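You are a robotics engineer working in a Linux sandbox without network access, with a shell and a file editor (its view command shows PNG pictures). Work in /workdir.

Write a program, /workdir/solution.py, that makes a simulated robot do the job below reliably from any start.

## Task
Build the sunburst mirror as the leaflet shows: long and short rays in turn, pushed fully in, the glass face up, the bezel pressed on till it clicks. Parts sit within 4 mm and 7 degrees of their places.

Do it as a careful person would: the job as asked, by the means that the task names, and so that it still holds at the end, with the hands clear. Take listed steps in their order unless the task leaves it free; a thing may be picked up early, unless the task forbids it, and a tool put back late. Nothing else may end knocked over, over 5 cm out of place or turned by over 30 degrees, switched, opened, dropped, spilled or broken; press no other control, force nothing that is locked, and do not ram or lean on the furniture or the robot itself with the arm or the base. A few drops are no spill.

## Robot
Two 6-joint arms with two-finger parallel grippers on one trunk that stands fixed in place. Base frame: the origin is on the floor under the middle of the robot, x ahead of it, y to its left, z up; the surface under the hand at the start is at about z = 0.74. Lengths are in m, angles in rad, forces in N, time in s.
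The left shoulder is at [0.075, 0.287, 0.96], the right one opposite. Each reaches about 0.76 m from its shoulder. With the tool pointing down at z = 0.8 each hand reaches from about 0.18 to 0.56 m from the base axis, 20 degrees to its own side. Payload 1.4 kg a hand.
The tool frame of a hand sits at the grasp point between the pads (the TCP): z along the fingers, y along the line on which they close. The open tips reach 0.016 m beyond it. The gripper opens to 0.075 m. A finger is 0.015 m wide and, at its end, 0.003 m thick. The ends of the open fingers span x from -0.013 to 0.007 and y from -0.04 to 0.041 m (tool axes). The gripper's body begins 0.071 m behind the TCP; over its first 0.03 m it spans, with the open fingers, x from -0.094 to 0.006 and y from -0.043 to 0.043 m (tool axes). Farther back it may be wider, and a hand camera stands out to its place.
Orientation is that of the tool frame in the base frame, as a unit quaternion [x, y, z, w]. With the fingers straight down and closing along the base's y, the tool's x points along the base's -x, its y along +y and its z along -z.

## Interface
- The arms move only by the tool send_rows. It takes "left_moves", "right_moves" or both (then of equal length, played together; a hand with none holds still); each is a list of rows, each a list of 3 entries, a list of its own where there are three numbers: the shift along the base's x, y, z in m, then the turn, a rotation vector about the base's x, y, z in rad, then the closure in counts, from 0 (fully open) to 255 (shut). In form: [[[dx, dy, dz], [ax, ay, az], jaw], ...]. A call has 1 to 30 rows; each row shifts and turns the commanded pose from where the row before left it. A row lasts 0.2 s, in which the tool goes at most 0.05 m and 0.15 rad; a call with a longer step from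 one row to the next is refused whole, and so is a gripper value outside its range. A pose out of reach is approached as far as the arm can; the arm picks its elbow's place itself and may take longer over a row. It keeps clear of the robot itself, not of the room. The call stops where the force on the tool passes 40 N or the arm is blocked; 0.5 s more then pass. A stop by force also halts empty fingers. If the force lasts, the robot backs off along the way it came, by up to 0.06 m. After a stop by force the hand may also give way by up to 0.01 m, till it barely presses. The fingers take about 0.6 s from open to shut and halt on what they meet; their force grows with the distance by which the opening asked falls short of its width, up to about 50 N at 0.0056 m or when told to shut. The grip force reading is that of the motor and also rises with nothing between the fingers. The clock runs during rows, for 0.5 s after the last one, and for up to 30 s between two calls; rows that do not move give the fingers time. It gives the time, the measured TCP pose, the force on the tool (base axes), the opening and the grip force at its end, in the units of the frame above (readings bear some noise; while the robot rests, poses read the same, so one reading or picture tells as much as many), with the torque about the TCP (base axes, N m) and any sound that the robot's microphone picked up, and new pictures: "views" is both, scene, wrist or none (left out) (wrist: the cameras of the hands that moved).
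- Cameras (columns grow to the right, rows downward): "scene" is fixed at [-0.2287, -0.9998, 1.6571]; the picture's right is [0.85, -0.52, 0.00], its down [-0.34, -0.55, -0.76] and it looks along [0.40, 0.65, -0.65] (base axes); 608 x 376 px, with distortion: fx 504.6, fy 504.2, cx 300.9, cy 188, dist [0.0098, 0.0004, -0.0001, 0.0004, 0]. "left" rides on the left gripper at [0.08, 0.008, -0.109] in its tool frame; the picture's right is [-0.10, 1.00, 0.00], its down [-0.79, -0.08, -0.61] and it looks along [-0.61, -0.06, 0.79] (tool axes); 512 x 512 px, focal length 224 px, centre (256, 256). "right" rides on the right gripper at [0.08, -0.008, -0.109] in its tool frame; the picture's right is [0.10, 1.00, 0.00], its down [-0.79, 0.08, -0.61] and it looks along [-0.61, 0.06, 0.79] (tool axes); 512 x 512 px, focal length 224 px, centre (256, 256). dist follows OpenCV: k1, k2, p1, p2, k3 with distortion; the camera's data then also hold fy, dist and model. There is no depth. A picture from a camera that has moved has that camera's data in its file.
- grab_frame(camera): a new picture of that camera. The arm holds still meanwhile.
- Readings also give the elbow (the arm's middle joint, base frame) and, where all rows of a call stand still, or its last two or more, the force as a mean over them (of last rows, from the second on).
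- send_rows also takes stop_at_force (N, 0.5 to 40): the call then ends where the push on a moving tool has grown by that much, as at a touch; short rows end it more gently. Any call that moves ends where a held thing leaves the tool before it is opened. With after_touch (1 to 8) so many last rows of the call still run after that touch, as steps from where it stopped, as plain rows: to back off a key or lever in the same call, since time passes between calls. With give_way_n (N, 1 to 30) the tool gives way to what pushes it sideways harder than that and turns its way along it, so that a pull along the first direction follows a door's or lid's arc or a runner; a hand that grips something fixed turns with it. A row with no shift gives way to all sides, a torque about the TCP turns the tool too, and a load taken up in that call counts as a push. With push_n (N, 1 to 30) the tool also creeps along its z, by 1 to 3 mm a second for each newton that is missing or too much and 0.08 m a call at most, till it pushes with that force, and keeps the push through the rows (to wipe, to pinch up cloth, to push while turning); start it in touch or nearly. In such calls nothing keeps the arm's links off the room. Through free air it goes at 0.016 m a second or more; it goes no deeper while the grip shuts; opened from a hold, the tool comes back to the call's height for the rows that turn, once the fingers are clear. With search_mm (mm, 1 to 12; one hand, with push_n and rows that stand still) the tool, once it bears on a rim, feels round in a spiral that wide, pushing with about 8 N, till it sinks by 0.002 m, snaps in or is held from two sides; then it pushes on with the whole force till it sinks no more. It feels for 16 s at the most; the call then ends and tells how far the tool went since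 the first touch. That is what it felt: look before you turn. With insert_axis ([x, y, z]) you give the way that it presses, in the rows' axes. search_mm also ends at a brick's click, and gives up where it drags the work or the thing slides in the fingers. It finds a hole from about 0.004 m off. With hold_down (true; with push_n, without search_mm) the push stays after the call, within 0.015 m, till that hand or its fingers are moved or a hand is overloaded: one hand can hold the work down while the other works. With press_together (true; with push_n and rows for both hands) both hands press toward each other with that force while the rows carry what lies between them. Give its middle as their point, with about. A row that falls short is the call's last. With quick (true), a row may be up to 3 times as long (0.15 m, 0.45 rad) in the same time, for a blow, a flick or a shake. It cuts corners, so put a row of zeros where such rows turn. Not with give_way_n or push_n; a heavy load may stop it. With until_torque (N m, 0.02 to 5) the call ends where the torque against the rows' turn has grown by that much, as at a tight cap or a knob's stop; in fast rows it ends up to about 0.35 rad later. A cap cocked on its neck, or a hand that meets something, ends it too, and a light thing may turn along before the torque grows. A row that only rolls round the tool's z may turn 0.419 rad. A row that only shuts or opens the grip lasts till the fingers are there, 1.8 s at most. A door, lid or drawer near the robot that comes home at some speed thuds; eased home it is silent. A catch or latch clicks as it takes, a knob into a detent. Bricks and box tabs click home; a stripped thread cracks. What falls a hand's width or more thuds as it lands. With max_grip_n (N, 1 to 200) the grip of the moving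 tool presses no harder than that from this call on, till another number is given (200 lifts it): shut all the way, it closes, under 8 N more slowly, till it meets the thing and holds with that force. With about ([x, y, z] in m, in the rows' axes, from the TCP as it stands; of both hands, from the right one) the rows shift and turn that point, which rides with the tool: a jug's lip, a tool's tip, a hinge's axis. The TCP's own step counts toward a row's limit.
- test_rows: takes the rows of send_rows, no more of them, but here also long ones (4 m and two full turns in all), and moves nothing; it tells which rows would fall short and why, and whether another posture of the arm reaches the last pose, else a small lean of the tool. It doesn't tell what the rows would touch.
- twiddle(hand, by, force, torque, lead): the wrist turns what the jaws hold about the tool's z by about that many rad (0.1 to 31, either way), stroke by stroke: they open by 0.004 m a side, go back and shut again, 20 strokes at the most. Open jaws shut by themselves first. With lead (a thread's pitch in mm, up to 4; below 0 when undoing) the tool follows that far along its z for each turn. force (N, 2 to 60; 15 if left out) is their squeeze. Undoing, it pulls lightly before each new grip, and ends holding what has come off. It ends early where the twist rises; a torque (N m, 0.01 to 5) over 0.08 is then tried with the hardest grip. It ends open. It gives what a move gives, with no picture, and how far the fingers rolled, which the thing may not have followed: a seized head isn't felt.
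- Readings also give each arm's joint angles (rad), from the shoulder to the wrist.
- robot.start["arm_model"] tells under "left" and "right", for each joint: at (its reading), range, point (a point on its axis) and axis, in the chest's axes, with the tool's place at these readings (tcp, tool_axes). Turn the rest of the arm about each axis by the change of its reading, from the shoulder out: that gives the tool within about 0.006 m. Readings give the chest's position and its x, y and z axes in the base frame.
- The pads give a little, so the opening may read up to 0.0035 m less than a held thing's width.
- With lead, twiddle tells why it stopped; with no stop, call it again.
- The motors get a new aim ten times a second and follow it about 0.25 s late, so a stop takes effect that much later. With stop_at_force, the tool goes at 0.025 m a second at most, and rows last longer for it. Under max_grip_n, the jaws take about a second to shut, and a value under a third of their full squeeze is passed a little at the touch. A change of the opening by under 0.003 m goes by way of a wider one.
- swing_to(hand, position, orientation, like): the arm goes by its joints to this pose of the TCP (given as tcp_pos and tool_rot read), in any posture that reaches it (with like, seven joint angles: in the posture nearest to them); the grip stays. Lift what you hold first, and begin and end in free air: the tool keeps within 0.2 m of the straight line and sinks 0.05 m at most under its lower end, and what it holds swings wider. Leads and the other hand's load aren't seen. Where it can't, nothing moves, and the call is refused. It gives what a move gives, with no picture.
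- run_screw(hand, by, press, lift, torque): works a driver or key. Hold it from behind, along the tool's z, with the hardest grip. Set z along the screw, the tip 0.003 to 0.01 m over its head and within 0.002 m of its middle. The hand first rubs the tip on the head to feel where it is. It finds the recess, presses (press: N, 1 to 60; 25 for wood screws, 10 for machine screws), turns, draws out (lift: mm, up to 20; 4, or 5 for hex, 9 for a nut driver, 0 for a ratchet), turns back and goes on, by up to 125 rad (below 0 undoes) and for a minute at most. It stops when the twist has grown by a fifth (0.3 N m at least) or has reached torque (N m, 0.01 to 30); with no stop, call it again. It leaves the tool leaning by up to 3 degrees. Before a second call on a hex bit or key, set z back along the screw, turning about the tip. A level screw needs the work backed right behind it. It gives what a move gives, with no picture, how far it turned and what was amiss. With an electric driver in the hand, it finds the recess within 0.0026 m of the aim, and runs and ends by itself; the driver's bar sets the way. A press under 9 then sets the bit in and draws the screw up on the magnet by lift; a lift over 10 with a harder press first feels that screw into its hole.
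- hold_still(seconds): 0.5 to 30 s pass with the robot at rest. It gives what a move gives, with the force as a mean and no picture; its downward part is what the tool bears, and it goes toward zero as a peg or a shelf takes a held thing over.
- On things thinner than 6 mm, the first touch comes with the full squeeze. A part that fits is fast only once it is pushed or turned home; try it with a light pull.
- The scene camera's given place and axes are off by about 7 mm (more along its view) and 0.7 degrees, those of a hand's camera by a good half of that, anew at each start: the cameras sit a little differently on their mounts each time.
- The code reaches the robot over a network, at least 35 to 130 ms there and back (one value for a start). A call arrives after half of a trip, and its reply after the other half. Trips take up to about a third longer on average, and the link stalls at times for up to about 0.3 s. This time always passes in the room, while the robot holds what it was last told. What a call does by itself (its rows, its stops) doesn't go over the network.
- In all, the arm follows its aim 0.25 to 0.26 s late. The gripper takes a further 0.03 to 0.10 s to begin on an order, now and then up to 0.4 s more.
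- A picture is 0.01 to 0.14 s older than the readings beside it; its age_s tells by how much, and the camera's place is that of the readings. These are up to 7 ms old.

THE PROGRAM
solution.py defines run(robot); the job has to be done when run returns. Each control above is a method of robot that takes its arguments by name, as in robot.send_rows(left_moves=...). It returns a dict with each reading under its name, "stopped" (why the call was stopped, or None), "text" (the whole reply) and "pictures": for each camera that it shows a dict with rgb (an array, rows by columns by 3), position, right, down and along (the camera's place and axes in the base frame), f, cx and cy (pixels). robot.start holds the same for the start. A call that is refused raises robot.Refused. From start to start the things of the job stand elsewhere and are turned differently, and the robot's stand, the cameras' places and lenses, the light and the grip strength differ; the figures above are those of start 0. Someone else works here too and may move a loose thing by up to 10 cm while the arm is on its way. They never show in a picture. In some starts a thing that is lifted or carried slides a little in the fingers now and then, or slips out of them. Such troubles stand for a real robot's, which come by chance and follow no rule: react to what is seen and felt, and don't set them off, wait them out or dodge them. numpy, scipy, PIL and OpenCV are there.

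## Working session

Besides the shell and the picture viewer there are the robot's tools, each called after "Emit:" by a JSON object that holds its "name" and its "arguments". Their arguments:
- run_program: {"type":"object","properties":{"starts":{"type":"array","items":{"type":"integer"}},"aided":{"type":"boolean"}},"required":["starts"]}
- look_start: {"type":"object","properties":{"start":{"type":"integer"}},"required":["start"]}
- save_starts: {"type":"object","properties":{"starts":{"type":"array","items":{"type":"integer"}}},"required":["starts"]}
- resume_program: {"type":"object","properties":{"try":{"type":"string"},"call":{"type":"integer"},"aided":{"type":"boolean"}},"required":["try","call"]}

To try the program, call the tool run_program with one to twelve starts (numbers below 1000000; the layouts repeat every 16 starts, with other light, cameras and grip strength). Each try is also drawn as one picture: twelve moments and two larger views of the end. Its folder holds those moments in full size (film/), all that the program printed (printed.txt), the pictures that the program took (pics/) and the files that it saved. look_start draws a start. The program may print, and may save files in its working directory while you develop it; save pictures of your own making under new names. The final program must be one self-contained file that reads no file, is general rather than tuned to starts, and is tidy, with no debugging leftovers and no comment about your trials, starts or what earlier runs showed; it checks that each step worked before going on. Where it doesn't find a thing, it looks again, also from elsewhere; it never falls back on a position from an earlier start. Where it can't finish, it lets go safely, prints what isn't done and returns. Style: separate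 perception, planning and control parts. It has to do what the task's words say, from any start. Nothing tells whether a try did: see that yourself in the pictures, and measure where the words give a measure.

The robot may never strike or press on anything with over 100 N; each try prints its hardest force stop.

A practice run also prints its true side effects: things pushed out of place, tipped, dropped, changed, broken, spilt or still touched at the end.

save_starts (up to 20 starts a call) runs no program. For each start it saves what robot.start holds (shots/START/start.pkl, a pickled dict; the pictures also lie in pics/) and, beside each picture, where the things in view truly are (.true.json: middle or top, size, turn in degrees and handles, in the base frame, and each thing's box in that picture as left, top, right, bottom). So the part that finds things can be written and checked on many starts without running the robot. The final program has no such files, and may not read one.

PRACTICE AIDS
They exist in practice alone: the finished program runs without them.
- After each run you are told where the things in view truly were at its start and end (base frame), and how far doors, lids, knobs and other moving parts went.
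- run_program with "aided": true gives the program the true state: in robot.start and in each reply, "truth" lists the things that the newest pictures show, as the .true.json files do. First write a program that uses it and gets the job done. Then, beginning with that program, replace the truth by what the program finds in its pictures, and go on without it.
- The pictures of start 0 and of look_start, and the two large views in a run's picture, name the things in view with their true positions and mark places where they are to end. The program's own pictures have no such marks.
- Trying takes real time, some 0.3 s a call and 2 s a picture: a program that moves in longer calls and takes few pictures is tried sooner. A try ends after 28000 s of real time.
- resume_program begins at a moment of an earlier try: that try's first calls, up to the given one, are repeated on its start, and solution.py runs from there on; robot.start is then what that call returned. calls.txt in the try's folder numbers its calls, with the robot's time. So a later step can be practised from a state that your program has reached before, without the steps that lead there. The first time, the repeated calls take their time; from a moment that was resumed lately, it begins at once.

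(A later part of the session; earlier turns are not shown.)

```bash
cd /workdir; cat src/p2_planning.py src/p3_control.py
```

```text
# ======================================================================================
# Planning
# ======================================================================================

HOVER = 0.055  # height of the fingertips between two places
TRUNK_FRONT, TRUNK_TOP = 0.16, -0.085  # the plate that bears the arms, from the chest
FEED_ANGLE = np.radians(62)  # from here, on its own side, an arm feeds a ray by its first joint alone

OPENING = {"long": 0.03, "short": 0.03, "hub": FULL_OPENING, "mirror": FULL_OPENING, "bezel": 0.044}
GRIP_WIDTH = {"long": 0.016, "short": 0.016, "hub": 0.064, "mirror": 0.0565, "bezel": 0.021}
RAY_GRIP = pose((0.018, 0, -0.004))

# Stances of the left hand: x, y, height, yaw and forward lean in degrees.
REST = (0.27, 0.36, 0.17, 0, 0)
SURVEY = [(0.28, 0.14, 0.18, -15, 0), (0.39, 0.10, 0.17, -25, 20), (0.38, 0.16, 0.15, -95, 5),
          (0.39, 0.38, 0.17, 10, 20), (0.37, 0.36, 0.16, 85, 5), REST]
SEARCH = [(0.31, 0.44, 0.14, 55, 0), (0.41, 0.44, 0.13, 40, 10), (0.42, 0.26, 0.12, -5, 20),
          (0.41, 0.10, 0.12, -45, 10), (0.32, 0.08, 0.14, -75, 0), (0.29, 0.26, 0.14, -60, 0), (0.3, 0.26, 0.14, 70, 0)]


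def stance(sign, x, y, height, yaw, lean):
    return level_pose((x, sign * y), height, sign * np.radians(yaw)) @ pose(turn=(0, -np.radians(lean), 0))


def backed_off(hand, distance=HOVER):
    return hand @ pose((0, 0, distance))


def shortfall(value, wanted, scale):
    """A cost that grows as a value falls below what is wanted."""
    return (np.maximum(wanted - value, 0) / scale) ** 2


def _grasps(kind):
    """The ways to hold a part, as hand poses in its frame, and how much each is to be avoided."""
    turns = [pose(turn=(0, 0, angle)) for angle in np.arange(24) * np.pi / 12]
    if kind in BLADE:
        upright = [(pose((shift, 0, 0)) @ RAY_GRIP @ turns[half], 20 * abs(shift) + half / 40)
                   for shift in (0, -0.009, 0.007, 0.02) for half in (0, 12) if shift < 0.3 * BLADE[kind]]
    elif kind == "bezel":
        wall = (BEZEL_RADIUS + BEZEL_BORE) / 2
        upright = [(turn @ pose((-0.004, sign * wall, 0.016)), 0) for turn in turns for sign in (1, -1)]
    else:
        upright = [(raised(turn, HUB_TOP - 0.003 if kind == "hub" else 0.005), 0) for turn in turns]
    leans = product(np.radians([0, 12, -12, 24, -24, -35]), np.radians([0, 10, -10, 20, -20, 30, -30] if kind in BLADE else [0]))
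    hands, costs = [], []
    for (hand, cost), (pitch, roll) in product(upright, leans):
        if np.hypot(pitch, roll) < np.radians(40):
            hands.append(hand @ pose((0, 0, 0.003 * abs(pitch) + 0.007 * abs(roll)), (roll, 0, 0)) @ pose(turn=(0, pitch, 0)))
            costs.append(cost + abs(pitch) * (1 if kind in BLADE else 4) + 4 * abs(roll))
    return np.array(hands), np.array(costs)


GRASPS = {kind: _grasps(kind) for kind in SOLIDS}


def hand_points(opening):
    """Points on the fingers, the gripper's body and the camera."""
    points = [*product((-0.006, 0.094), (-0.043, 0.043), (0.087, 0.16)), *product((-0.1, -0.06), (-0.03, 0.03), (0.105, 0.16))]
    for z in (0, 0.008, 0.016, 0.028, 0.045, 0.062):
        near, far, thickness = (np.interp(z, FINGER[:, 0], column) for column in FINGER[:, 1:].T)
        points += product((near, (near + far) / 2, far), np.outer((1, -1), (opening / 2, opening / 2 + thickness)).flat, [z])
    return np.array(points)


def distance_to(discs, points):
    """The distance from each point to the nearest of the posts that stand on these discs."""
    least = np.ones(points.shape[:-1])
    for x, y, top, radius in discs:
        aside = np.hypot(points[..., 0] - x, points[..., 1] - y) - radius
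        least = np.minimum(least, aside if points.shape[-1] == 2 else np.maximum(aside, points[..., 2] - top))
    return least


def straight_path(chain, start, hand, speed, pivot):
    """Joint goals, one per row, that take a point of the hand straight to where it is in a pose."""
    end, room = chain.solve(hand)
    if room < -0.04:
        raise Failure(f"an arm cannot reach {hand[:3, 3].round(3).tolist()}")
    first = chain.forward(start)
    distance = max(length(hand[:3, 3] - first[:3, 3]), 0.2 * np.abs(end - start)[3:].max())
    shares = np.linspace(0, 1, int(distance / (speed * ROW_SECONDS)) + 2)[1:, None]
    blend = start + shares * (end - start)
    hands = chain.forward(blend)
    places = (1 - shares) * transform(first, pivot) + shares * transform(hand, pivot)
    hands[:, :3, 3] = places - hands[:, :3, :3] @ pivot
    path, room = chain.solve(hands)
    return np.where(room[:, None] > -0.04, path, blend)


def motion_of(jacobian, hand, held):
    """How a frame that rides on the hand shifts and turns with each joint."""
    lever = (hand @ held - hand)[:3, 3]
    return np.r_[jacobian[:3] + np.cross(jacobian[3:].T, lever).T, jacobian[3:]]


def trimming_step(motion, miss, scatter):
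    """The small joint step that best makes up for a miss. Every joint that moves adds its
    scatter, so as few as will do are used."""
    best, least = np.zeros(6), miss @ miss
    for moving in np.array(list(product((0, 1), repeat=6)))[1:]:
        step = np.linalg.lstsq(motion * moving, miss, rcond=None)[0] * moving
        left = np.sum((miss - motion @ step) ** 2) + np.sum((motion * moving * scatter) ** 2)
        if left < least and np.all(np.abs(step) >= moving * np.maximum(scatter, 0.002)):
            best, least = step, left
    return best


def feeling_path(height):
    """Places for a tenon's end, in the frame of its socket: pressing lightly, it wags down the hub's side."""
    steps = np.arange(22)
    wagging = np.c_[-0.002 - 0.0003 * steps, np.where(steps % 4 < 2, 0.0008, -0.0008), height - 0.00016 * steps]
    return np.r_[[(0, 0, height)], wagging, wagging[-1:] * (1.2, 0, 1)]


@dataclass
class Move:
    side: str
    grasp: int
    target: np.ndarray


class Planner:
    """Chooses arms, grasps, places and routes."""

    def __init__(self, scene, chains, chest):
        self.scene, self.chains = scene, chains
        self.trunk = np.array([chest[0] + TRUNK_FRONT, chest[2] + TRUNK_TOP])
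        self.spot = None
        self.misses = Counter()

    def choose_spot(self):
        """Finds where between the arms there is room to build the sunburst."""
        space, places = self.scene.space, np.outer(np.arange(0.3, 0.46, 0.005), (1, 0))
        cost = (shortfall(space.clearance(places), 0.18, 0.01) + shortfall(places[:, 0] - space.front, 0.15, 0.03)
                + ((places[:, 0] - 0.36) / 0.05) ** 2)
        self.spot = places[np.argmin(cost)]

    def _obstacles(self, part):
        spared = self.scene.assembly() if part is self.scene.hub else [part]
        return [disc for other in self.scene.parts() if other not in spared for disc in other.footprint()]

    def hand_cost(self, side, hands, opening, part=None):
        """How awkward these poses are for a hand that works on a part; infinite if out of reach."""
        chain, space = self.chains[side], self.scene.space
        angles, room = chain.solve(hands)
        fine = room > 0
        cost = np.full(len(hands), np.inf)
        if fine.any():
            room = np.minimum(room[fine], chain.solve(raised(hands[fine], HOVER))[1])
            points = transform(hands[fine], hand_points(opening))
            xy, height = points[..., :2], points[..., 2] - TABLE_Z
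            to_trunk = (points[..., ::2] - self.trunk).max(axis=-1).min(axis=-1)
            to_overhang = np.where(np.abs(height - space.OVERHEAD) < 0.022, space.clearance(xy, True), 1).min(axis=-1)
            cost[fine] = (shortfall(distance_to(self._obstacles(part), points).min(axis=-1), 0.008, 0.003)
                          + shortfall((space.clearance(xy) + 0.3 * height).min(axis=-1), 0.025, 0.015)
                          + shortfall(to_overhang, 0.02, 0.03) + shortfall(to_trunk, 0.03, 0.01)
                          + shortfall(room, 0.12, 0.1) + 0.05 * angles[fine, 5] ** 2
                          + np.where((room > 0) & (to_trunk > 0.005), 0, np.inf))
        return cost

    def best_pose(self, hands, opening, part=None, sides=tuple(SIDES), bias=0):
        """The arm and the one of these hand poses that suit each other best."""
        costs = np.array([self.hand_cost(side, np.array(hands), opening, part) + bias for side in sides])
        if not np.isfinite(costs.min()):
            raise Failure("no arm reaches the hub")
        side, index = np.unravel_index(np.argmin(costs), costs.shape)
        return sides[side], hands[index]

    def move(self, part, offers):
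        """The best way to take a part to one of the poses on offer: for each arm, poses and their costs."""
        grasps, awkward = GRASPS[part.kind]
        best, least = None, np.inf
        for side, (targets, costs) in offers.items():
            missed = [self.misses[part, side, grasp] for grasp in range(len(grasps))]
            taking = awkward + missed + self.hand_cost(side, part.pose @ grasps, OPENING[part.kind], part)
            chosen = np.argsort(taking)[:min(600 // len(targets), np.isfinite(taking).sum())]
            if len(chosen):
                ends = (np.array(targets)[:, None] @ grasps[chosen]).reshape(-1, 4, 4)
                putting = self.hand_cost(side, ends, OPENING[part.kind], part).reshape(len(targets), -1)
                total = taking[chosen] + putting + np.array(costs)[:, None]
                target, grasp = np.unravel_index(np.argmin(total), total.shape)
                if total.min() < least:
                    best, least = Move(side, chosen[grasp], targets[target]), total.min()
        if best is None:
            raise Failure(f"no arm can move the {NAMES[part.kind]}")
        return best

    def _work_area(self):
        """Discs that cover the sunburst, the lanes for feeding it and the hub's way there."""
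        sweep = HUB_RADIUS + BLADE["long"] + 0.008
        area = [(*self.spot, 0, sweep)] + [(*self.spot + 0.14 * heading(sign * FEED_ANGLE), 0, 0.045) for sign in (1, -1)]
        width = sweep if self.scene.fitted else HUB_RADIUS + 0.004
        if length(self.scene.hub.xy - self.spot) > 0.03:
            area += [(*place, 0, width) for place in np.linspace(self.scene.hub.xy, self.spot, 8)]
        return area

    def in_the_way(self):
        """The loose parts in the work area, the outermost first."""
        area = self._work_area()
        gaps = {part: np.min(distance_to(area, part.footprint()[:, :2]) - part.footprint()[:, 3]) for part in self.scene.loose}
        return sorted((part for part in gaps if gaps[part] < 0.006), key=gaps.get, reverse=True)

    def parking(self, part):
        """Free poses for a part outside the work area, with their costs."""
        space = self.scene.space
        places = np.mgrid[space.front + 0.04:0.56:0.02, -0.56:0.56:0.02].reshape(2, -1).T
        yaws = part.yaw + np.radians([0, 45, -45, 90, -90] if part.kind in BLADE else [0, 60, -60])
        poses = np.repeat([Part.lying(part.kind, np.zeros(2), yaw).pose for yaw in yaws], len(places), axis=0)
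        places = np.tile(places, (len(yaws), 1))
        poses[:, :2, 3] += places
        discs = part.footprint(poses)
        xy, radius = discs[..., :2], discs[0, 0, 3]
        reach = np.min([length(places - chain.shoulder) for chain in self.chains.values()], axis=0)
        cost = (shortfall(distance_to(self._obstacles(part) + self._work_area(), xy).min(axis=1) - radius, 0.026, 0.007)
                + shortfall(space.clearance(xy, True).min(axis=1) - radius, 0.03, 0.015)
                + shortfall(xy[..., 0].min(axis=1) - radius - space.front, 0.04, 0.015)
                + shortfall(0.44, reach, 0.04) + shortfall(places[:, 0], 0.29, 0.04) + 4 * length(places - part.xy))
        best = np.argsort(cost)[:40]
        return poses[best], cost[best]

    def feeding_lanes(self, favoured):
        """For each arm, where it lays a ray down before feeding it."""
        return {side: ([lane(level_pose(self.spot, 0, sign * FEED_ANGLE) @ pose((HUB_RADIUS, 0, SOCKET_Z)))],
                       [0.5 * (side != favoured)]) for side, sign in SIDES.items()}

    def next_socket(self, kind, side):
        """The empty socket for this kind of ray that is nearest to an arm's lane, and the turn to there."""
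        turns = {number: wrap(SIDES[side] * FEED_ANGLE - yaw_of(self.scene.socket(number)))
                 for number in range(SOCKETS) if ray_kind(number) == kind and number not in self.scene.fitted}
        number = min(turns, key=lambda number: abs(turns[number]))
        return number, turns[number]

    def way_out(self, part):
        """The shift that takes a barely lifted part from under anything that may overhang it."""
        shifts = np.array([size * heading(angle) for size in (0, 0.02, 0.04, 0.06) for angle in np.arange(16) * np.pi / 8])
        discs = part.footprint()
        xy, radius = discs[:, :2] + shifts[:, None], discs[0, 3]
        tall = [disc for disc in self._obstacles(part) if disc[2] > TABLE_Z + RAY_THICKNESS + 0.001]
        cost = (shortfall(self.scene.space.clearance(xy, True).min(axis=1) - radius, 0.035, 0.015)
                + shortfall(distance_to(tall, xy).min(axis=1) - radius, 0.006, 0.002) + 10 * length(shifts))
        return shifts[np.argmin(cost)]

    def route(self, start, goal):
        """Poses that lead from one place above the table to another, higher where clutter is near."""
        line = np.linspace(start[:2, 3], goal[:2, 3], 20)
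        cluttered = length(line[0] - line[-1]) > 0.06 and self.scene.space.clearance(line, True)[4:-4].min() < 0.04
        level = TABLE_Z + (0.1 if cluttered else HOVER)
        return [raised(hand, level - hand[2, 3]) for hand in (start, goal) if hand[2, 3] < level - 0.015] + [goal]


def lane(socket):
    """Where a ray lies on the table, ready for this socket."""
    return socket @ pose((TENON + 0.012, 0, RAY_THICKNESS / 2 - SOCKET_Z))


def viewpoint(target, azimuth, aside, height, lean, mount):
    """The hand pose whose camera is so far before and above a place on the table."""
    return level_pose(target - aside * heading(azimuth), height, azimuth) @ pose(turn=(0, -lean, 0)) @ pose(-mount[:3, 3])


# ======================================================================================
# Control
# ======================================================================================

class Friction:
    """How far each motor's aim has to lead its joint: a bias that drifts, plus the drag against
    the way it moves. A Kalman filter follows both from where the joints come to rest."""

    SCATTER = np.array([0.001, 0.003, 0.003, 0.005, 0.003, 0.003])
    DRIFT = np.diag([0.0006, 0.0001]) ** 2

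    def __init__(self):
        self.terms = np.array([[0, -0.0045, -0.004, 0, 0, 0], [0.01, 0.018, 0.014, 0.0105, 0.014, 0.014]]).T
        self.doubts = np.tile(np.diag([0.004, 0.003]) ** 2, (6, 1, 1))

    def lead(self, angles, direction):
        load = np.array([0, 0.014 * np.sin(angles[1]), 0, 0, 0, 0])
        return self.terms[:, 0] + direction * (self.terms[:, 1] + load)

    def learn(self, shortfall, direction, slid):
        self.doubts += self.DRIFT
        for joint in np.flatnonzero(slid):
            seen = np.array([1, direction[joint]])
            gain = self.doubts[joint] @ seen / (seen @ self.doubts[joint] @ seen + self.SCATTER[joint] ** 2)
            self.terms[joint] += gain * np.clip(shortfall[joint], -0.008, 0.008)
            self.doubts[joint] -= np.outer(gain, seen @ self.doubts[joint])


class Arm:
    """Drives the soft, sticky joints of one arm, and works its gripper and its camera."""

    WRIST_LAG = np.array([0, 0, 0, 0.09, 0.09, 0.09]) / ROW_SECONDS
    STIFFNESS = np.array([80.0, 80.0, 80.0, 10.0, 10.0, 10.0])
    PLAY = np.array([0.006, 0.002, 0, 0.003, 0.004, 0.004])
    LEAST_STEP, LONG_STEP = 0.002, 0.015

    def __init__(self, robot, side):
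        self.robot, self.side, self.sign = robot, side, SIDES[side]
        self.chain, self.friction = Chain(robot.start, side), Friction()
        self.aim = self.angles = self.chain.zero
        self.opening, self.heard = FULL_OPENING, ""
        self.offset = np.zeros(6)  # from where the joints put the hand to where the last picture did
        self.held, self.in_hand = None, None
        picture = robot.start["pictures"][side]
        axes = Rotation.from_matrix(np.transpose([picture["right"], picture["down"], picture["along"]]))
        self.mount, self.tint = inverse(self.chain.hand) @ pose(picture["position"], axes.as_rotvec()), None
        self._read(robot.start)

    @property
    def hand(self):
        return twisted(self.chain.forward(self.angles), self.offset)

    def _read(self, reply):
        self.reply = reply
        motors = np.array(reply[self.side + "_joint angles"])[Chain.JOINTS]
        self.angles = np.clip(self.angles, motors - self.PLAY / 2, motors + self.PLAY / 2)
        self.width = reply[self.side + "_grip_width"]
        self.heard += str(reply.get("heard", ""))
        if self.held:
            self.held.pose = self.hand @ self.in_hand

    def _tool(self, angles):
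        return self.chain.nominal(angles)[0] @ inverse(HAND_IN_TOOL)

    def _send(self, aims, **options):
        """Sends the motors through these aims, one row each unless a step is too long."""
        jaw = float(np.clip(255 * (1 - self.opening / FULL_OPENING), 0, 255))
        rows = []
        for aim in np.clip(aims, self.chain.low + 0.04, self.chain.high - 0.04):
            step = twist_between(self._tool(self.aim), self._tool(aim))
            count = int(max(length(step[:3]) / 0.049, length(step[3:]) / 0.148)) + 1
            rows += [[(step[:3] / count).tolist(), (step[3:] / count).tolist(), jaw]] * count
            self.aim = aim
        for first in range(0, len(rows), 30):
            self._read(self.robot.send_rows(**{self.side + "_moves": rows[first:first + 30]}, **options))
            trouble = self.reply["stopped"] or next((key for key in self.reply if "out of reach" in key), None)
            if trouble:
                self._rest_here()
                raise Failure(f"the {self.side} arm stopped: {trouble}")

    def _rest_here(self):
        """A stop leaves the aim unknown; this sets it to where the arm is."""
        self.aim = np.clip(self.angles, self.chain.low + 0.05, self.chain.high - 0.05)
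        self.friction = Friction()
        tool = self._tool(self.aim)
        with suppress(self.robot.Refused):
            self._read(self.robot.swing_to(hand=self.side, position=tool[:3, 3].tolist(),
                                           orientation=Rotation.from_matrix(tool[:3, :3]).as_quat().tolist(),
                                           like=self.reply[self.side + "_joint angles"]))

    def follow(self, path, force=(0, 0, 0), free=False):
        """Moves through joint goals, one per row, pushing with this force (N) at the fingertips.
        Only moves that end in free air teach the friction."""
        aims, direction, turned_at = [], np.zeros(6), self.angles
        for goal, coming in zip([self.angles, *path], [*path, path[-1]]):
            turned_at = np.where(direction * (coming - goal) < 0, goal, turned_at)
            direction = np.clip(direction + (coming - goal) / self.LEAST_STEP, -1, 1)
            pushing = self.chain.jacobian(goal)[:3].T @ force / self.STIFFNESS
            aims.append(goal + self.WRIST_LAG * (coming - goal) + self.friction.lead(goal, direction) + pushing)
        self.angles = turned_at
        self._send(aims + aims[-1:] * 2)
        self.friction.learn(path[-1] - self.angles, direction, free & ((path[-1] - turned_at) * direction > self.LONG_STEP))

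    def move(self, *hands, speed=0.16, pivot=WRIST_IN_HAND, force=(0, 0, 0), free=True):
        """Takes the hand along straight lines through these poses, with a short halt at each."""
        path = [self.angles]
        for hand in hands:
            leg = straight_path(self.chain, path[-1], twisted(hand, -self.offset), speed, pivot)
            path += [*leg, leg[-1]]
        self.follow(path[1:], force, free)

    def trim(self, held, goal, tolerance):
        """Brings a frame that rides on the hand within a tolerance, in the goal's axes, of that goal."""
        weights = np.kron(np.eye(2), goal[:3, :3].T) / np.array(tolerance)[:, None]
        for _ in range(4):
            miss = weights @ twist_between(self.hand @ held, goal)
            motion = weights @ motion_of(self.chain.jacobian(self.angles), self.hand, held)
            step = trimming_step(motion, miss, Friction.SCATTER)
            if np.abs(miss).max() < 1 or not step.any():
                return
            self.follow([self.angles + step / 2, self.angles + step])

    def feel(self, held, places):
        """Leads a point that rides on the hand through nearby places, mainly by the joints that stick least."""
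        ease = np.array([1, 0.05, 0.05, 0.5, 2, 2])
        motion = motion_of(self.chain.jacobian(self.angles), self.hand, held)[:3]
        self.follow(self.angles + (places - (self.hand @ held)[:3, 3]) @ np.linalg.pinv(motion * ease).T * ease)

    def set_jaws(self, opening):
        self.opening = min(opening, FULL_OPENING)
        self._send([self.aim] * 2)

    def picture(self):
        self._send([self.aim], views="wrist")
        return self.reply["pictures"][self.side]

    def view(self):
        picture = self.picture()
        return View(picture, self.hand, self.mount, self.tint, self.width)

    def adopt(self, view):
        """Takes the hand to be where a levelled view puts it."""
        self.offset = twist_between(self.chain.forward(self.angles), view.hand)
        self._read(self.reply)
```

```bash
cd /workdir; cat src/p4_job.py
```

```text
class Hands:
    """What the two arms can do with the parts. One works at a time while the other rests aside."""

    def __init__(self, robot):
        self.arms = {side: Arm(robot, side) for side in SIDES}
        self.arm = self.arms["left"]
        self.scene = Scene()
        chains = {side: arm.chain for side, arm in self.arms.items()}
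        self.planner = Planner(self.scene, chains, robot.start["chest position"])
        self.view = None

    def use(self, side):
        if side != self.arm.side:
            self.rest()
            self.arm = self.arms[side]
        return self.arm

    def rest(self):
        self.travel(stance(self.arm.sign, *REST))

    def rise(self):
        """Takes the hand, with what it holds, up and clear of the parts."""
        arm, hand = self.arm, self.arm.hand
        base = arm.held.pose[2, 3] if arm.held else hand[2, 3]
        lack = TABLE_Z + HOVER - base
        if lack > 0.015 and not arm.held:
            arm.move(backed_off(hand, lack), speed=0.07)
        elif lack > 0.015:
            low, shift = raised(hand, 0.017), self.planner.way_out(arm.held) * (base < TABLE_Z + 0.015)
            way = [low, pose((*shift, 0)) @ low] if shift.any() else []
            arm.move(*way, pose((*shift, lack)) @ hand, speed=0.07)

    def travel(self, goal, opening=None):
        self.rise()
        self.arm.opening = self.arm.opening if opening is None else opening
        self.arm.move(*self.planner.route(self.arm.hand, goal))

    def look(self, level=True):
        """Brings the hand, what it holds and the scene up to date. Returns the parts in view."""
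        arm = self.arm
        if level:
            arm.offset = np.zeros(6)
        view = self.view = arm.view()
        if arm.held:
            self._check_grip()
            if level:
                view.fit([arm.held], np.array([0.005, 0.002, 0.0005, 0.005, 0.02, 0.03]), reaches=(12, 6, 3, 2))
                arm.in_hand = inverse(view.hand) @ arm.held.pose
        seen = self.scene.observe(view, levelling(0.002, 0.006) * level, arm.held)
        arm.adopt(view)
        return seen

    def find(self, part, level=True):
        if part not in self.look(level):
            raise Failure(f"the {NAMES[part.kind]} is not where it was")

    def _check_grip(self):
        kind = self.arm.held.kind
        if not -0.003 < self.arm.width - GRIP_WIDTH[kind] < 0.006:
            raise Failure(f"the {NAMES[kind]} is not in the fingers as it should be")

    def reach(self, part, grasp):
        """Brings the open fingers round a part."""
        for _ in range(3):
            expected = part.pose @ grasp
            self.travel(backed_off(expected), OPENING[part.kind])
            self.find(part)
            change = twist_between(expected, part.pose @ grasp)
            if length(change[3:]) > 0.4 or length(change[:3]) > 0.03:
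                break
            if length(change[:3]) < 0.015:
                self.arm.move(backed_off(part.pose @ grasp, 0.024), speed=0.08)
                self.arm.trim(np.eye(4), backed_off(part.pose @ grasp, 0.024), (0.003, 0.002, 0.006, 0.04, 0.04, 0.04))
                self.arm.move(part.pose @ grasp, speed=0.05, free=False)
                return
        raise Failure(f"the {NAMES[part.kind]} has moved")

    def grip(self, part):
        arm = self.arm
        arm.set_jaws(0)
        arm.held, arm.in_hand = part, inverse(arm.hand) @ part.pose
        self._check_grip()

    def release(self, gap=0.012):
        self.arm.held = None
        self.arm.set_jaws(self.arm.width + gap)

    def take(self, part, move):
        self.use(move.side)
        self.planner.misses[part, move.side, move.grasp] += 1
        self.reach(part, GRASPS[part.kind][0][move.grasp])
        self.grip(part)
        self.planner.misses[part, move.side, move.grasp] -= 1

    def carry_over(self, target):
        """Takes the held part to above a pose and looks at both."""
        self.travel(raised(target, TABLE_Z + HOVER - target[2, 3]) @ inverse(self.arm.in_hand))
        return self.look()

    def set_down(self, target):
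        arm, part = self.arm, self.arm.held
        hand = target @ inverse(arm.in_hand)
        arm.move(raised(hand, 0.024), speed=0.08)
        arm.move(raised(hand, -0.002), speed=0.05, free=False)
        self.release()
        part.pose = Part.lying(part.kind, part.xy, part.yaw).pose

    def park(self, part):
        """Moves a part out of the work area."""
        places = self.planner.parking(part)
        move = self.planner.move(part, dict.fromkeys(SIDES, places))
        self.take(part, move)
        self.carry_over(move.target)
        self.set_down(move.target)

    def slide_hub(self, turn, favoured):
        """Slides the hub by its collar to the work spot, turning it on the way."""
        hub = self.scene.hub
        target = level_pose(self.planner.spot, 0, hub.yaw + turn)
        self.take(hub, self.planner.move(hub, {side: ([target], [side != favoured]) for side in SIDES}))
        arm, self.arm.held = self.arm, None
        height = arm.hand[2, 3] - TABLE_Z
        end = target @ inverse(arm.in_hand)
        arm.move(raised(end, TABLE_Z + height - end[2, 3]), speed=0.07, pivot=np.zeros(3), force=(0, 0, 1), free=False)
        reached = arm.hand @ arm.in_hand
        self.scene.place_hub(level_pose(reached[:2, 3], 0, yaw_of(reached)))
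        self.release()
        self.rise()
        self.find(hub)

    def let_go(self):
        """Leaves whatever the hand holds on a safe place and draws the hand back."""
        arm, part = self.arm, self.arm.held
        if part and arm.width > 0.006 and part.pose[2, 3] > TABLE_Z + 0.018:
            targets, costs = self.planner.parking(part)
            hands = targets @ inverse(arm.in_hand)
            target = self.planner.best_pose(hands, OPENING[part.kind], part, [arm.side], costs)[1] @ arm.in_hand
            self.travel(raised(target, HOVER) @ inverse(arm.in_hand))
            self.set_down(target)
        elif part or arm.opening == 0:
            if part in self.scene.loose:
                self.scene.loose.remove(part)
            self.release()
        self.rise()


# ======================================================================================
# The job
# ======================================================================================

class Builder:
    """The steps of the leaflet."""

    ATTEMPTS = 7
    HOME, ALLOWED_GAP = 0.0012, 0.0025

    def __init__(self, robot):
        self.hands = Hands(robot)
        self.scene, self.planner = self.hands.scene, self.hands.planner
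        self.start_pictures = robot.start["pictures"]
        self.search_heights = deque([0.0025, 0.004, 0.001])
        self.given_up = 0  # how many parts the last search left unfound
        self.clicked = self.checked = False

    def build(self):
        self.survey()
        self.persist(self.study_hub)
        self.fit_rays()
        self.persist(self.fit_mirror)
        self.persist(self.fit_bezel)
        self.fit_rays()

    def persist(self, step, *arguments):
        """Repeats a step, after freeing the hand and a fresh look, until it works."""
        for attempt in range(self.ATTEMPTS):
            try:
                if attempt:
                    self.recover()
                return step(*arguments)
            except Failure:
                if attempt == self.ATTEMPTS - 1:
                    raise

    def recover(self):
        hands = self.hands
        hands.let_go()
        with suppress(Failure):
            hands.travel(backed_off(hands.arm.hand, max(TABLE_Z + 0.11 - hands.arm.hand[2, 3], 0)), FULL_OPENING)
        hands.look()

    def survey(self):
        """Looks over the table with both hands, and learns their errors from the same pictures."""
        shots = []
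        for arm in self.hands.arms.values():
            arm.move(stance(arm.sign, *REST))
        for arm in self.hands.arms.values():
            pictures, postures = [], []
            for place in SURVEY:
                arm.move(stance(arm.sign, *place))
                pictures.append(arm.picture())
                postures.append(arm.angles)
            arm.tint = table_tint(pictures)
            arm.mount = find_mount(pictures, arm.mount, arm.tint)
            for picture, angles in zip(pictures + [self.start_pictures[arm.side]], postures + [arm.chain.zero]):
                view = View(picture, arm.chain.forward(angles), arm.mount, arm.tint, FULL_OPENING)
                shots.append((arm.chain, angles, view, level_roughly(view)))
        calibrate(shots)
        distances = {part: length(part.centre - view.camera[:3, 3]) for *_, view, found in shots for part in found}
        for part in sorted(distances, key=distances.get):
            self.scene.note(part, close=False)
        for *_, view, found in shots:
            self.scene.space.add(view, found)
        self.planner.choose_spot()

    def search(self, kind):
        """Looks around if parts have gone missing. Returns those of this kind that are not yet fitted."""
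        def wanted():
            return [part for part in self.scene.parts() if part.kind == kind and part not in self.scene.fitted.values()]

        if self.scene.missing() > self.given_up or not wanted():
            sides = sorted(SIDES, key=lambda side: side != self.hands.arm.side)
            for side, place in [*product(sides, SEARCH), *product(sides[::-1], SURVEY)]:
                self.hands.travel(stance(self.hands.use(side).sign, *place), FULL_OPENING)
                seen = self.hands.look()
                self.scene.space.add(self.hands.view, seen)
                if not self.scene.missing():
                    break
        self.given_up = self.scene.missing()
        if not wanted():
            raise Failure(f"no {NAMES[kind]} can be found")
        return wanted()

    def study_hub(self):
        """Finds the sockets from the side and learns the grain, by which they are known from above."""
        hands, hub = self.hands, self.search("hub")[0]
        last = None
        for aside, height, lean in ((0.155, 0.14, 0.68), (0.135, 0.155, 0.55), (0.18, 0.14, 0.7), (0.16, 0.17, 0.5)):
            views = [viewpoint(hub.xy, azimuth, aside, height, lean, hands.arm.mount) for azimuth in np.arange(-1.6, 1.7, 0.2)]
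            side, hand = self.planner.best_pose(views, FULL_OPENING, sides=list(SIDES) if last is None else [hands.arm.side])
            hands.use(side)
            hands.travel(hand, FULL_OPENING)
            hands.find(hub)
            turn, plainness = socket_turn(hands.view, hub)
            if plainness > 0.04:
                if last is not None and abs(turn) < 0.02:
                    self.scene.place_hub(hub.pose @ pose(turn=(0, 0, turn / 2)))
                    self.scene.grain.learn(hands.view, hub)
                    return
                turn += SOCKET_STEP * round((self.scene.grain.axis(hands.view, hub) - turn) / SOCKET_STEP)
                self.scene.place_hub(hub.pose @ pose(turn=(0, 0, turn)))
                last = turn
        raise Failure("the sockets of the hub cannot be made out")

    def clear_work_area(self):
        for _ in range(2 * SOCKETS):
            if not self.planner.in_the_way():
                return
            self.persist(self.park_one)

    def park_one(self):
        for part in self.planner.in_the_way()[:1]:
            self.hands.park(part)

    def fit_rays(self):
        """Fills the empty sockets, the long rays first, and makes sure that all rays are home."""
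        self.checked = False
        for _ in range(4):
            for kind in sorted(ray_kind(number) for number in range(SOCKETS) if number not in self.scene.fitted):
                self.persist(self.fit_ray, kind)
            standing_off = self.persist(self.inspect_rays)
            self.checked = not standing_off and set(range(SOCKETS)) <= set(self.scene.fitted)
            if self.checked:
                return
            for number in standing_off:
                self.persist(self.reseat_ray, number)

    def fit_ray(self, kind):
        hands, scene, planner = self.hands, self.scene, self.planner
        self.search(kind)
        self.clear_work_area()
        ray = min(self.search(kind), key=lambda ray: length(ray.xy - planner.spot - (0, 0.2 * hands.arm.sign))
                  + 0.2 * sum(count for (part, *_), count in planner.misses.items() if part is ray))
        side = planner.move(ray, planner.feeding_lanes(hands.arm.side)).side
        number = self.present_socket(kind, side)
        hands.take(ray, planner.move(ray, {side: ([lane(scene.socket(number))], [0])}))
        if scene.hub not in hands.carry_over(lane(scene.socket(number))) or length(scene.hub.xy - planner.spot) > 0.03:
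            raise Failure("the hub has moved")
        hands.set_down(lane(scene.socket(number)))
        self.grip_level(ray)
        self.enter_socket(ray, number)
        self.push_home(ray, number)

    def present_socket(self, kind, side):
        """Turns an empty socket to an arm's lane and returns its number."""
        for _ in range(5):
            number, turn = self.planner.next_socket(kind, side)
            if abs(turn) < np.radians(9) and length(self.scene.hub.xy - self.planner.spot) < 0.014:
                return number
            self.hands.slide_hub(np.clip(turn, -1.7, 1.7), side)
        raise Failure("the hub does not follow the hand")

    def grip_level(self, ray):
        """Takes a ray anew as it lies in the lane, so that the table gives its height and level."""
        hands, arm = self.hands, self.hands.arm
        miss = twist_between(arm.hand, ray.pose @ RAY_GRIP)
        if length(miss[:3]) > 0.005 or length(miss[3:]) > 0.06:
            hands.reach(ray, RAY_GRIP)
        hands.grip(ray)
        hands.find(self.scene.hub)
        ray.pose = Part.lying(ray.kind, ray.xy, ray.yaw).pose
        arm.in_hand = inverse(arm.hand) @ ray.pose

    def enter_socket(self, ray, number):
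        """Lifts the held ray and feels down the hub's side with its tenon until that slips in."""
        hands, scene, arm = self.hands, self.scene, self.hands.arm
        end = arm.in_hand @ pose((-TENON, 0, 0))
        for _ in range(2):
            start = pose((0.002, 0, self.search_heights[0]), (0, 0.025, 0))
            arm.move(scene.socket(number) @ pose((0.004, 0, 0)) @ start @ inverse(end), speed=0.03)
            hands.find(scene.hub, level=False)
            arm.trim(end, scene.socket(number) @ start, (0.002, 0.0005, 0.0005, 0.04, 0.02, 0.025))
            arm.feel(end, transform(scene.socket(number), feeling_path(self.search_heights[0])))
            hands.find(scene.hub, level=False)
            if scene.gap(ray, number) < TENON - 0.004:
                return
            self.search_heights.rotate(-1)
        arm.move(lane(scene.socket(number)) @ inverse(arm.in_hand), speed=0.03, free=False)
        raise Failure("a ray does not find its socket")

    def push_home(self, ray, number):
        """Pushes the held ray in until its shoulder shoves the hub along."""
        hands, scene, arm = self.hands, self.scene, self.hands.arm
        for height in (0, -0.0008, 0.0008):
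            arm.move(scene.socket(number) @ pose((-0.005, 0, height)) @ inverse(arm.in_hand), speed=0.025, free=False)
            hands.find(scene.hub, level=False)
            if scene.gap(ray, number) < self.HOME:
                break
        hands.release()
        scene.attach(ray, number)

    def inspect_rays(self):
        """Measures all rays from above. Returns the sockets whose rays stand off."""
        hands, scene = self.hands, self.scene
        gaps = {number: [] for number in range(SOCKETS) if number in scene.fitted}
        first = hands.arm.sign
        for sign, azimuth in ((first, 0.9), (first, -1.9), (-first, -1.9), (-first, 0.9), (-first, -0.5)):
            arm = hands.use("left" if sign > 0 else "right")
            leans = np.array([-0.4, -0.3, -0.2, -0.1, 0])
            views = [viewpoint(scene.hub.xy, sign * azimuth, 0.01, 0.235, lean, arm.mount) for lean in leans]
            with suppress(Failure):
                hands.travel(self.planner.best_pose(views, FULL_OPENING, sides=[arm.side], bias=3 * leans)[1], FULL_OPENING)
                hands.find(scene.hub)
                hands.view.hide([scene.hub])
                for number in scene.measure_rays(hands.view):
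                    gaps[number].append(scene.gap(scene.fitted[number], number))
            if all(gaps.values()) and max(np.mean(found) for found in gaps.values()) < self.ALLOWED_GAP:
                break
        for number in gaps:
            if not gaps[number]:
                del scene.fitted[number]
        return [number for number, found in gaps.items() if found and np.mean(found) >= self.ALLOWED_GAP]

    def reseat_ray(self, number):
        ray = self.scene.fitted[number]
        self.hands.take(ray, self.planner.move(ray, dict.fromkeys(SIDES, ([self.scene.socket(number)], [0]))))
        self.push_home(ray, number)

    def stack(self, kind, heights):
        """Fetches a round part and lowers it on to the middle of the hub, lining it up at these heights."""
        hands, scene = self.hands, self.scene
        part = self.search(kind)[-1]
        seats = [level_pose(scene.hub.xy, HUB_TOP, part.yaw + turn) for turn in np.arange(-3, 3, 0.5)]
        move = self.planner.move(part, dict.fromkeys(SIDES, (seats, np.zeros(len(seats)))))
        hands.take(part, move)
        hands.carry_over(move.target)
        arm = hands.arm
        for height in heights:
            seat = level_pose(scene.hub.xy, HUB_TOP + height, yaw_of(move.target))
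            if height == heights[0]:
                arm.move(seat @ inverse(arm.in_hand), speed=0.04)
            arm.trim(arm.in_hand, seat, (0.0006, 0.0006, 0.0012, 0.025, 0.025, 0.06))
            hands.find(scene.hub)
        hands.release(0.006)
        scene.attach(part, kind)

    def fit_mirror(self):
        if "mirror" not in self.scene.fitted:
            self.stack("mirror", (0.009, 0.006, 0.001))
        self.settle_mirror()

    def settle_mirror(self):
        """Jogs the mirror between loose fingers, two ways, so that it drops from the collar's rim into it."""
        hands, hub, mirror = self.hands, self.scene.hub, self.scene.fitted["mirror"]
        arm = hands.arm
        azimuth = np.arctan2(*(hub.xy - arm.chain.shoulder)[::-1])
        for turn in (-0.8, 0.8):
            hands.reach(mirror, pose((0, 0, 0.006), (0, 0, azimuth + turn - mirror.yaw)))
            arm.set_jaws(2 * MIRROR_RADIUS + 0.003)
            middle = level_pose(hub.xy, HUB_TOP + 0.006, azimuth + turn)
            arm.move(*[middle @ pose((0, aside, 0)) for aside in (0.006, -0.006, 0)], speed=0.02, free=False)
            arm.set_jaws(FULL_OPENING)
            mirror.pose = raised(hub.pose, HUB_TOP)

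    def fit_bezel(self):
        hands, scene = self.hands, self.scene
        if "bezel" not in scene.fitted:
            self.stack("bezel", (0.02, 0.018, 0.008, 0.002))
        arm = hands.arm
        tops = [level_pose(scene.hub.xy, HUB_TOP + BEZEL_TOP, yaw) for yaw in np.arange(-3, 3, 0.25)]
        top = self.planner.best_pose(tops, FULL_OPENING, scene.hub, [arm.side])[1]
        hands.travel(raised(top, 0.025), None)
        arm.set_jaws(0.066)
        hands.find(scene.hub)
        top = level_pose(scene.hub.xy, HUB_TOP + BEZEL_TOP, yaw_of(top))
        arm.move(raised(top, 0.012), top, speed=0.04, free=False)
        for force in (8, 15, 22, 29):
            arm.follow([arm.angles], force=(0, 0, -force))
            self.clicked = "snap" in arm.heard or "click" in arm.heard
            if self.clicked:
                break
        arm.move(raised(arm.hand, 0.04), speed=0.05)
        if not self.clicked:
            raise Failure("the bezel does not click")

    def undone(self):
        rays = sum(number not in self.scene.fitted for number in range(SOCKETS))
        steps = {f"fitting {rays} of the rays": rays, "checking that the rays are fully in": not self.checked,
                 "laying the mirror in": "mirror" not in self.scene.fitted, "pressing the bezel on": not self.clicked}
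        return [step for step, open_ in steps.items() if open_]


def run(robot):
    builder = Builder(robot)
    try:
        builder.build()
    except (Failure, robot.Refused) as failure:
        print(f"Stopped: {failure}.")
    for step in (builder.hands.let_go, builder.hands.rest):
        with suppress(Failure, robot.Refused):
            step()
    print("Not done: " + "; ".join(builder.undone()) + "." if builder.undone() else "The sunburst mirror is built.")
```

```bash
cd /workdir; cat dev/lib.py dev/fs0.py dev/mont.py; ls runs/025_start3 runs/025_start3/film | head -40; cat shots/3/pics/*left*.true.json | head -60; ls shots/3 shots/3/pics
```

```text
import pickle,sys,glob,time
for _f in ('p0_base','p1_perception','p2_planning','p3_control','p4_job'):
    if glob.glob(f'/workdir/src/{_f}.py'): exec(compile(open(f'/workdir/src/{_f}.py').read(),f'/workdir/src/{_f}.py','exec'))
np.set_printoptions(suppress=True,linewidth=200,precision=2)
KIND={'mirror hub':'hub','long gold ray':'long','short teal ray':'short','round mirror':'mirror','gold bezel':'bezel'}
def true_parts(truth): return [Part.lying(KIND[t['name']],np.array(t['centre'][:2]),np.radians(t['yaw'])) for t in truth if t['name'] in KIND and 'yaw' in t]
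def load(s):
    f=glob.glob(f'/workdir/runs/0[01][09]_start{s}/survey.pkl')[0]
    st,log=pickle.load(open(f,'rb'))
    T=[]
    for r in [st]+[r for _,r in log]:
        for t in r['truth']:
            if 'centre' in t and 'yaw' in t and not any(o['name']==t['name'] and np.allclose(o['centre'],t['centre'],atol=.003) for o in T):T.append(t)
    return st,log,T
def draw(v,parts,scale=2,rows=350,text=True):
    im=cv2.resize(np.clip(v.rgb[:rows,:,::-1]*180,0,255).astype(np.uint8),None,fx=scale,fy=scale,interpolation=cv2.INTER_CUBIC)
    for p in parts:
        P,n=v.outline(p)
        for u in (v.project(P)+.5)*scale:
            if 0<=u[0]<im.shape[1] and 0<=u[1]<im.shape[0]: im[int(u[1]),int(u[0])]=(0,0,255)
        if text: cv2.putText(im,'%d'%(p.support*100),tuple(np.clip(v.project(p.centre)*scale+10,-999,9999).astype(int).tolist()),0,.45,(255,0,0),1)
    return im
def sheet(ims,cols,out='/workdir/dev/m.jpg'):
    ims=list(ims)
    while len(ims)%cols: ims.append(np.zeros_like(ims[0]))
    cv2.imwrite(out,np.vstack([np.hstack(ims[i:i+cols]) for i in range(0,len(ims),cols)]))
def campose(p): return pose(p['position'],Rotation.from_matrix(np.array([p['right'],p['down'],p['along']]).T).as_rotvec())
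def masks(v,rows=350):
    im=np.clip(v.rgb[:rows,:,::-1]*180,0,255).astype(np.uint8)
    for k,c in dict(table=(200,255,200),hub=(0,0,255),long=(0,255,255),short=(255,255,0),mirror=(255,0,0)).items(): im[v.masks[k][:rows]]=c
    im[v.open[:rows]==0]//=2
    return im
from lib import *
import os
if not os.path.exists('shots.pkl'):
  A={}
  for s in range(16):
    st,log,T=load(s);shots=[];keep=[];err={}
    for side in SIDES:
        R=[r for h,r in log if h==side];ch=Chain(st,side);P=[r['pictures'][side] for r in R]
        tint=table_tint(P);mount=find_mount(P,inverse(ch.hand)@campose(st['pictures'][side]),tint);err[side]=ch
        for r in R+[st]:
            q=np.array(r[side+'_joint angles'])[Chain.JOINTS];v=View(r['pictures'][side],ch.forward(q),mount,tint,.075)
            v.fit(find_parts(v,.4),SLIDING,levelling(.02,.06),(8,6,4,2));F=find_parts(v);v.fit(F,SLIDING,levelling(.01,.03));shots.append((ch,q,v,F));keep.append((r['pictures'][side],mount,tint))
    calibrate(shots);A[s]=([(k,v.hand,[(p.kind,p.pose) for p in F]) for k,(_,_,v,F) in zip(keep,shots)],T,{h:c.errors for h,c in err.items()})
  pickle.dump(A,open('shots.pkl','wb'))
A=pickle.load(open('shots.pkl','rb'))
def space(s):
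    F=FreeSpace()
    for (p,m,t),h,P in A[s][0]:F.add(View(p,h,m,t,.075),[Part(*x) for x in P])
    return F
px=lambda p:(int((.85-p[1])/.005*1.4),int((.9-p[0])/.005*1.4))
def pic(s,F):
    im=np.dstack([(F.distances[0]>0)*120+(F.distances[1]>0)*120]*3).astype(np.uint8);im[F.cells[...,0]<F.front,0]=0;im=cv2.resize(im[::-1,::-1].copy(),None,fx=1.4,fy=1.4)
    for t in A[s][1]:
        if t['name'] in KIND:continue
        if 'oak' in t['name']:cv2.circle(im,px(t['centre']),int(t['size'][0]*140),(0,0,255))
        else:cv2.polylines(im,[np.array([px(transform(level_pose(t['centre'],0,np.radians(t['yaw'])),(a*t['size'][0]/2,b*t['size'][1]/2,0))) for a,b in((1,1),(1,-1),(-1,-1),(-1,1))])],True,(0,0,255))
    for p in true_parts(A[s][1]):
        for d in p.footprint():cv2.circle(im,px(d),int(d[3]*280),(0,160,0))
    return im
if __name__=='__main__':sheet([pic(s,space(s)) for s in range(16)],4)
import sys,cv2,numpy as np
out,cols,scale=sys.argv[1],int(sys.argv[2]),float(sys.argv[3])
ims=[]
for f in sys.argv[4:]:
    crop=None
    if ':' in f: f,c=f.split(':'); crop=list(map(int,c.split(',')))
    im=cv2.imread(f)
    if crop: im=im[crop[1]:crop[3],crop[0]:crop[2]]
    im=cv2.resize(im,None,fx=scale,fy=scale,interpolation=cv2.INTER_CUBIC if scale>1 else cv2.INTER_AREA)
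    cv2.putText(im,f.split('/')[-1][:-4],(3,14),0,.5,(0,0,255),1)
    ims.append(im)
H=max(i.shape[0] for i in ims);W=max(i.shape[1] for i in ims)
ims=[cv2.copyMakeBorder(i,0,H-i.shape[0],0,W-i.shape[1],0) for i in ims]
while len(ims)%cols: ims.append(np.zeros_like(ims[0]))
cv2.imwrite(out,np.vstack([np.hstack(ims[i:i+cols]) for i in range(0,len(ims),cols)]))
runs/025_start3:
calls.txt
film
film.png
keep.pkl
log.txt
pics
printed.txt
solution.py

runs/025_start3/film:
00_0s.png
01_16s.png
02_38s.png
03_55s.png
04_72s.png
05_97s.png
06_115s.png
07_145s.png
08_173s.png
09_205s.png
10_254s.png
11_298s.png
{"time_s": 0.0, "things": [{"name": "mirror hub", "centre": [0.312, -0.063, 0.752], "size": [0.128, 0.128, 0.025], "yaw": -25.0, "tilt": 0, "foot_top_z": [0.74, 0.765], "box": [0, 132, 92, 226]}, {"name": "long gold ray", "centre": [0.266, 0.198, 0.746], "size": [0.099, 0.017, 0.012], "yaw": -25.0, "tilt": 0, "foot_top_z": [0.74, 0.752], "box": [201, 84, 225, 170]}, {"name": "short teal ray", "centre": [0.248, -0.241, 0.746], "size": [0.071, 0.017, 0.012], "yaw": 68.0, "tilt": 0, "foot_top_z": [0.74, 0.752]}, {"name": "long gold ray", "centre": [0.404, 0.114, 0.746], "size": [0.099, 0.017, 0.012], "yaw": -5.0, "tilt": 0, "foot_top_z": [0.74, 0.752], "box": [168, 200, 186, 251]}, {"name": "short teal ray", "centre": [0.373, -0.344, 0.746], "size": [0.071, 0.017, 0.012], "yaw": -7.0, "tilt": 0, "foot_top_z": [0.74, 0.752]}, {"name": "long gold ray", "centre": [0.42, 0.27, 0.746], "size": [0.099, 0.017, 0.012], "yaw": 85.0, "tilt": 0, "foot_top_z": [0.74, 0.752], "box": [242, 225, 302, 237]}, {"name": "short teal ray", "centre": [0.49, -0.111, 0.746], "size": [0.071, 0.017, 0.012], "yaw": -26.0, "tilt": 0, "foot_top_z": [0.74, 0.752], "box": [72, 259, 86, 288]}, {"name": "long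 gold ray", "centre": [0.491, 0.178, 0.746], "size": [0.099, 0.017, 0.012], "yaw": -8.0, "tilt": 0, "foot_top_z": [0.74, 0.752], "box": [219, 244, 229, 287]}, {"name": "short teal ray", "centre": [0.587, -0.268, 0.746], "size": [0.071, 0.017, 0.012], "yaw": 56.0, "tilt": 0, "foot_top_z": [0.74, 0.752], "box": [17, 302, 56, 316]}, {"name": "long gold ray", "centre": [0.371, 0.461, 0.746], "size": [0.099, 0.017, 0.012], "yaw": 107.0, "tilt": 0, "foot_top_z": [0.74, 0.752], "box": [363, 181, 438, 210]}, {"name": "short teal ray", "centre": [0.474, -0.367, 0.746], "size": [0.071, 0.017, 0.012], "yaw": -38.0, "tilt": 0, "foot_top_z": [0.74, 0.752]}, {"name": "long gold ray", "centre": [0.285, 0.107, 0.746], "size": [0.099, 0.017, 0.012], "yaw": -156.0, "tilt": 0, "foot_top_z": [0.74, 0.752], "box": [116, 114, 175, 186]}, {"name": "short teal ray", "centre": [0.37, 0.166, 0.746], "size": [0.071, 0.017, 0.012], "yaw": -176.0, "tilt": 0, "foot_top_z": [0.74, 0.752], "box": [195, 184, 213, 228]}, {"name": "round mirror", "centre": [0.449, 0.041, 0.747], "size": [0.058, 0.058, 0.014], "yaw": -71.0, "tilt": 0, "foot_top_z": [0.74, 0.754], "box": [127, 238, 163, 268]}, {"name": "gold bezel", "centre": [0.429, -0.242, 0.752], "size": [0.094, 0.094, 0.025], "yaw": -83.0, "tilt": 0, "foot_top_z": [0.74, 0.765], "box": [0, 236, 25, 277]}, {"name": "stopper pack", "centre": [0.285, 0.56, 0.75], "size": [0.08, 0.045, 0.02], "yaw": -95.0, "tilt": 0, "foot_top_z": [0.74, 0.76], "box": [457, 100, 512, 145]}]}shots/3:
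pics
start.pkl

shots/3/pics:
000_left.json
000_left.png
000_left.true.json
000_right.json
000_right.png
000_right.true.json
000_scene.json
000_scene.png
000_scene.true.json
```

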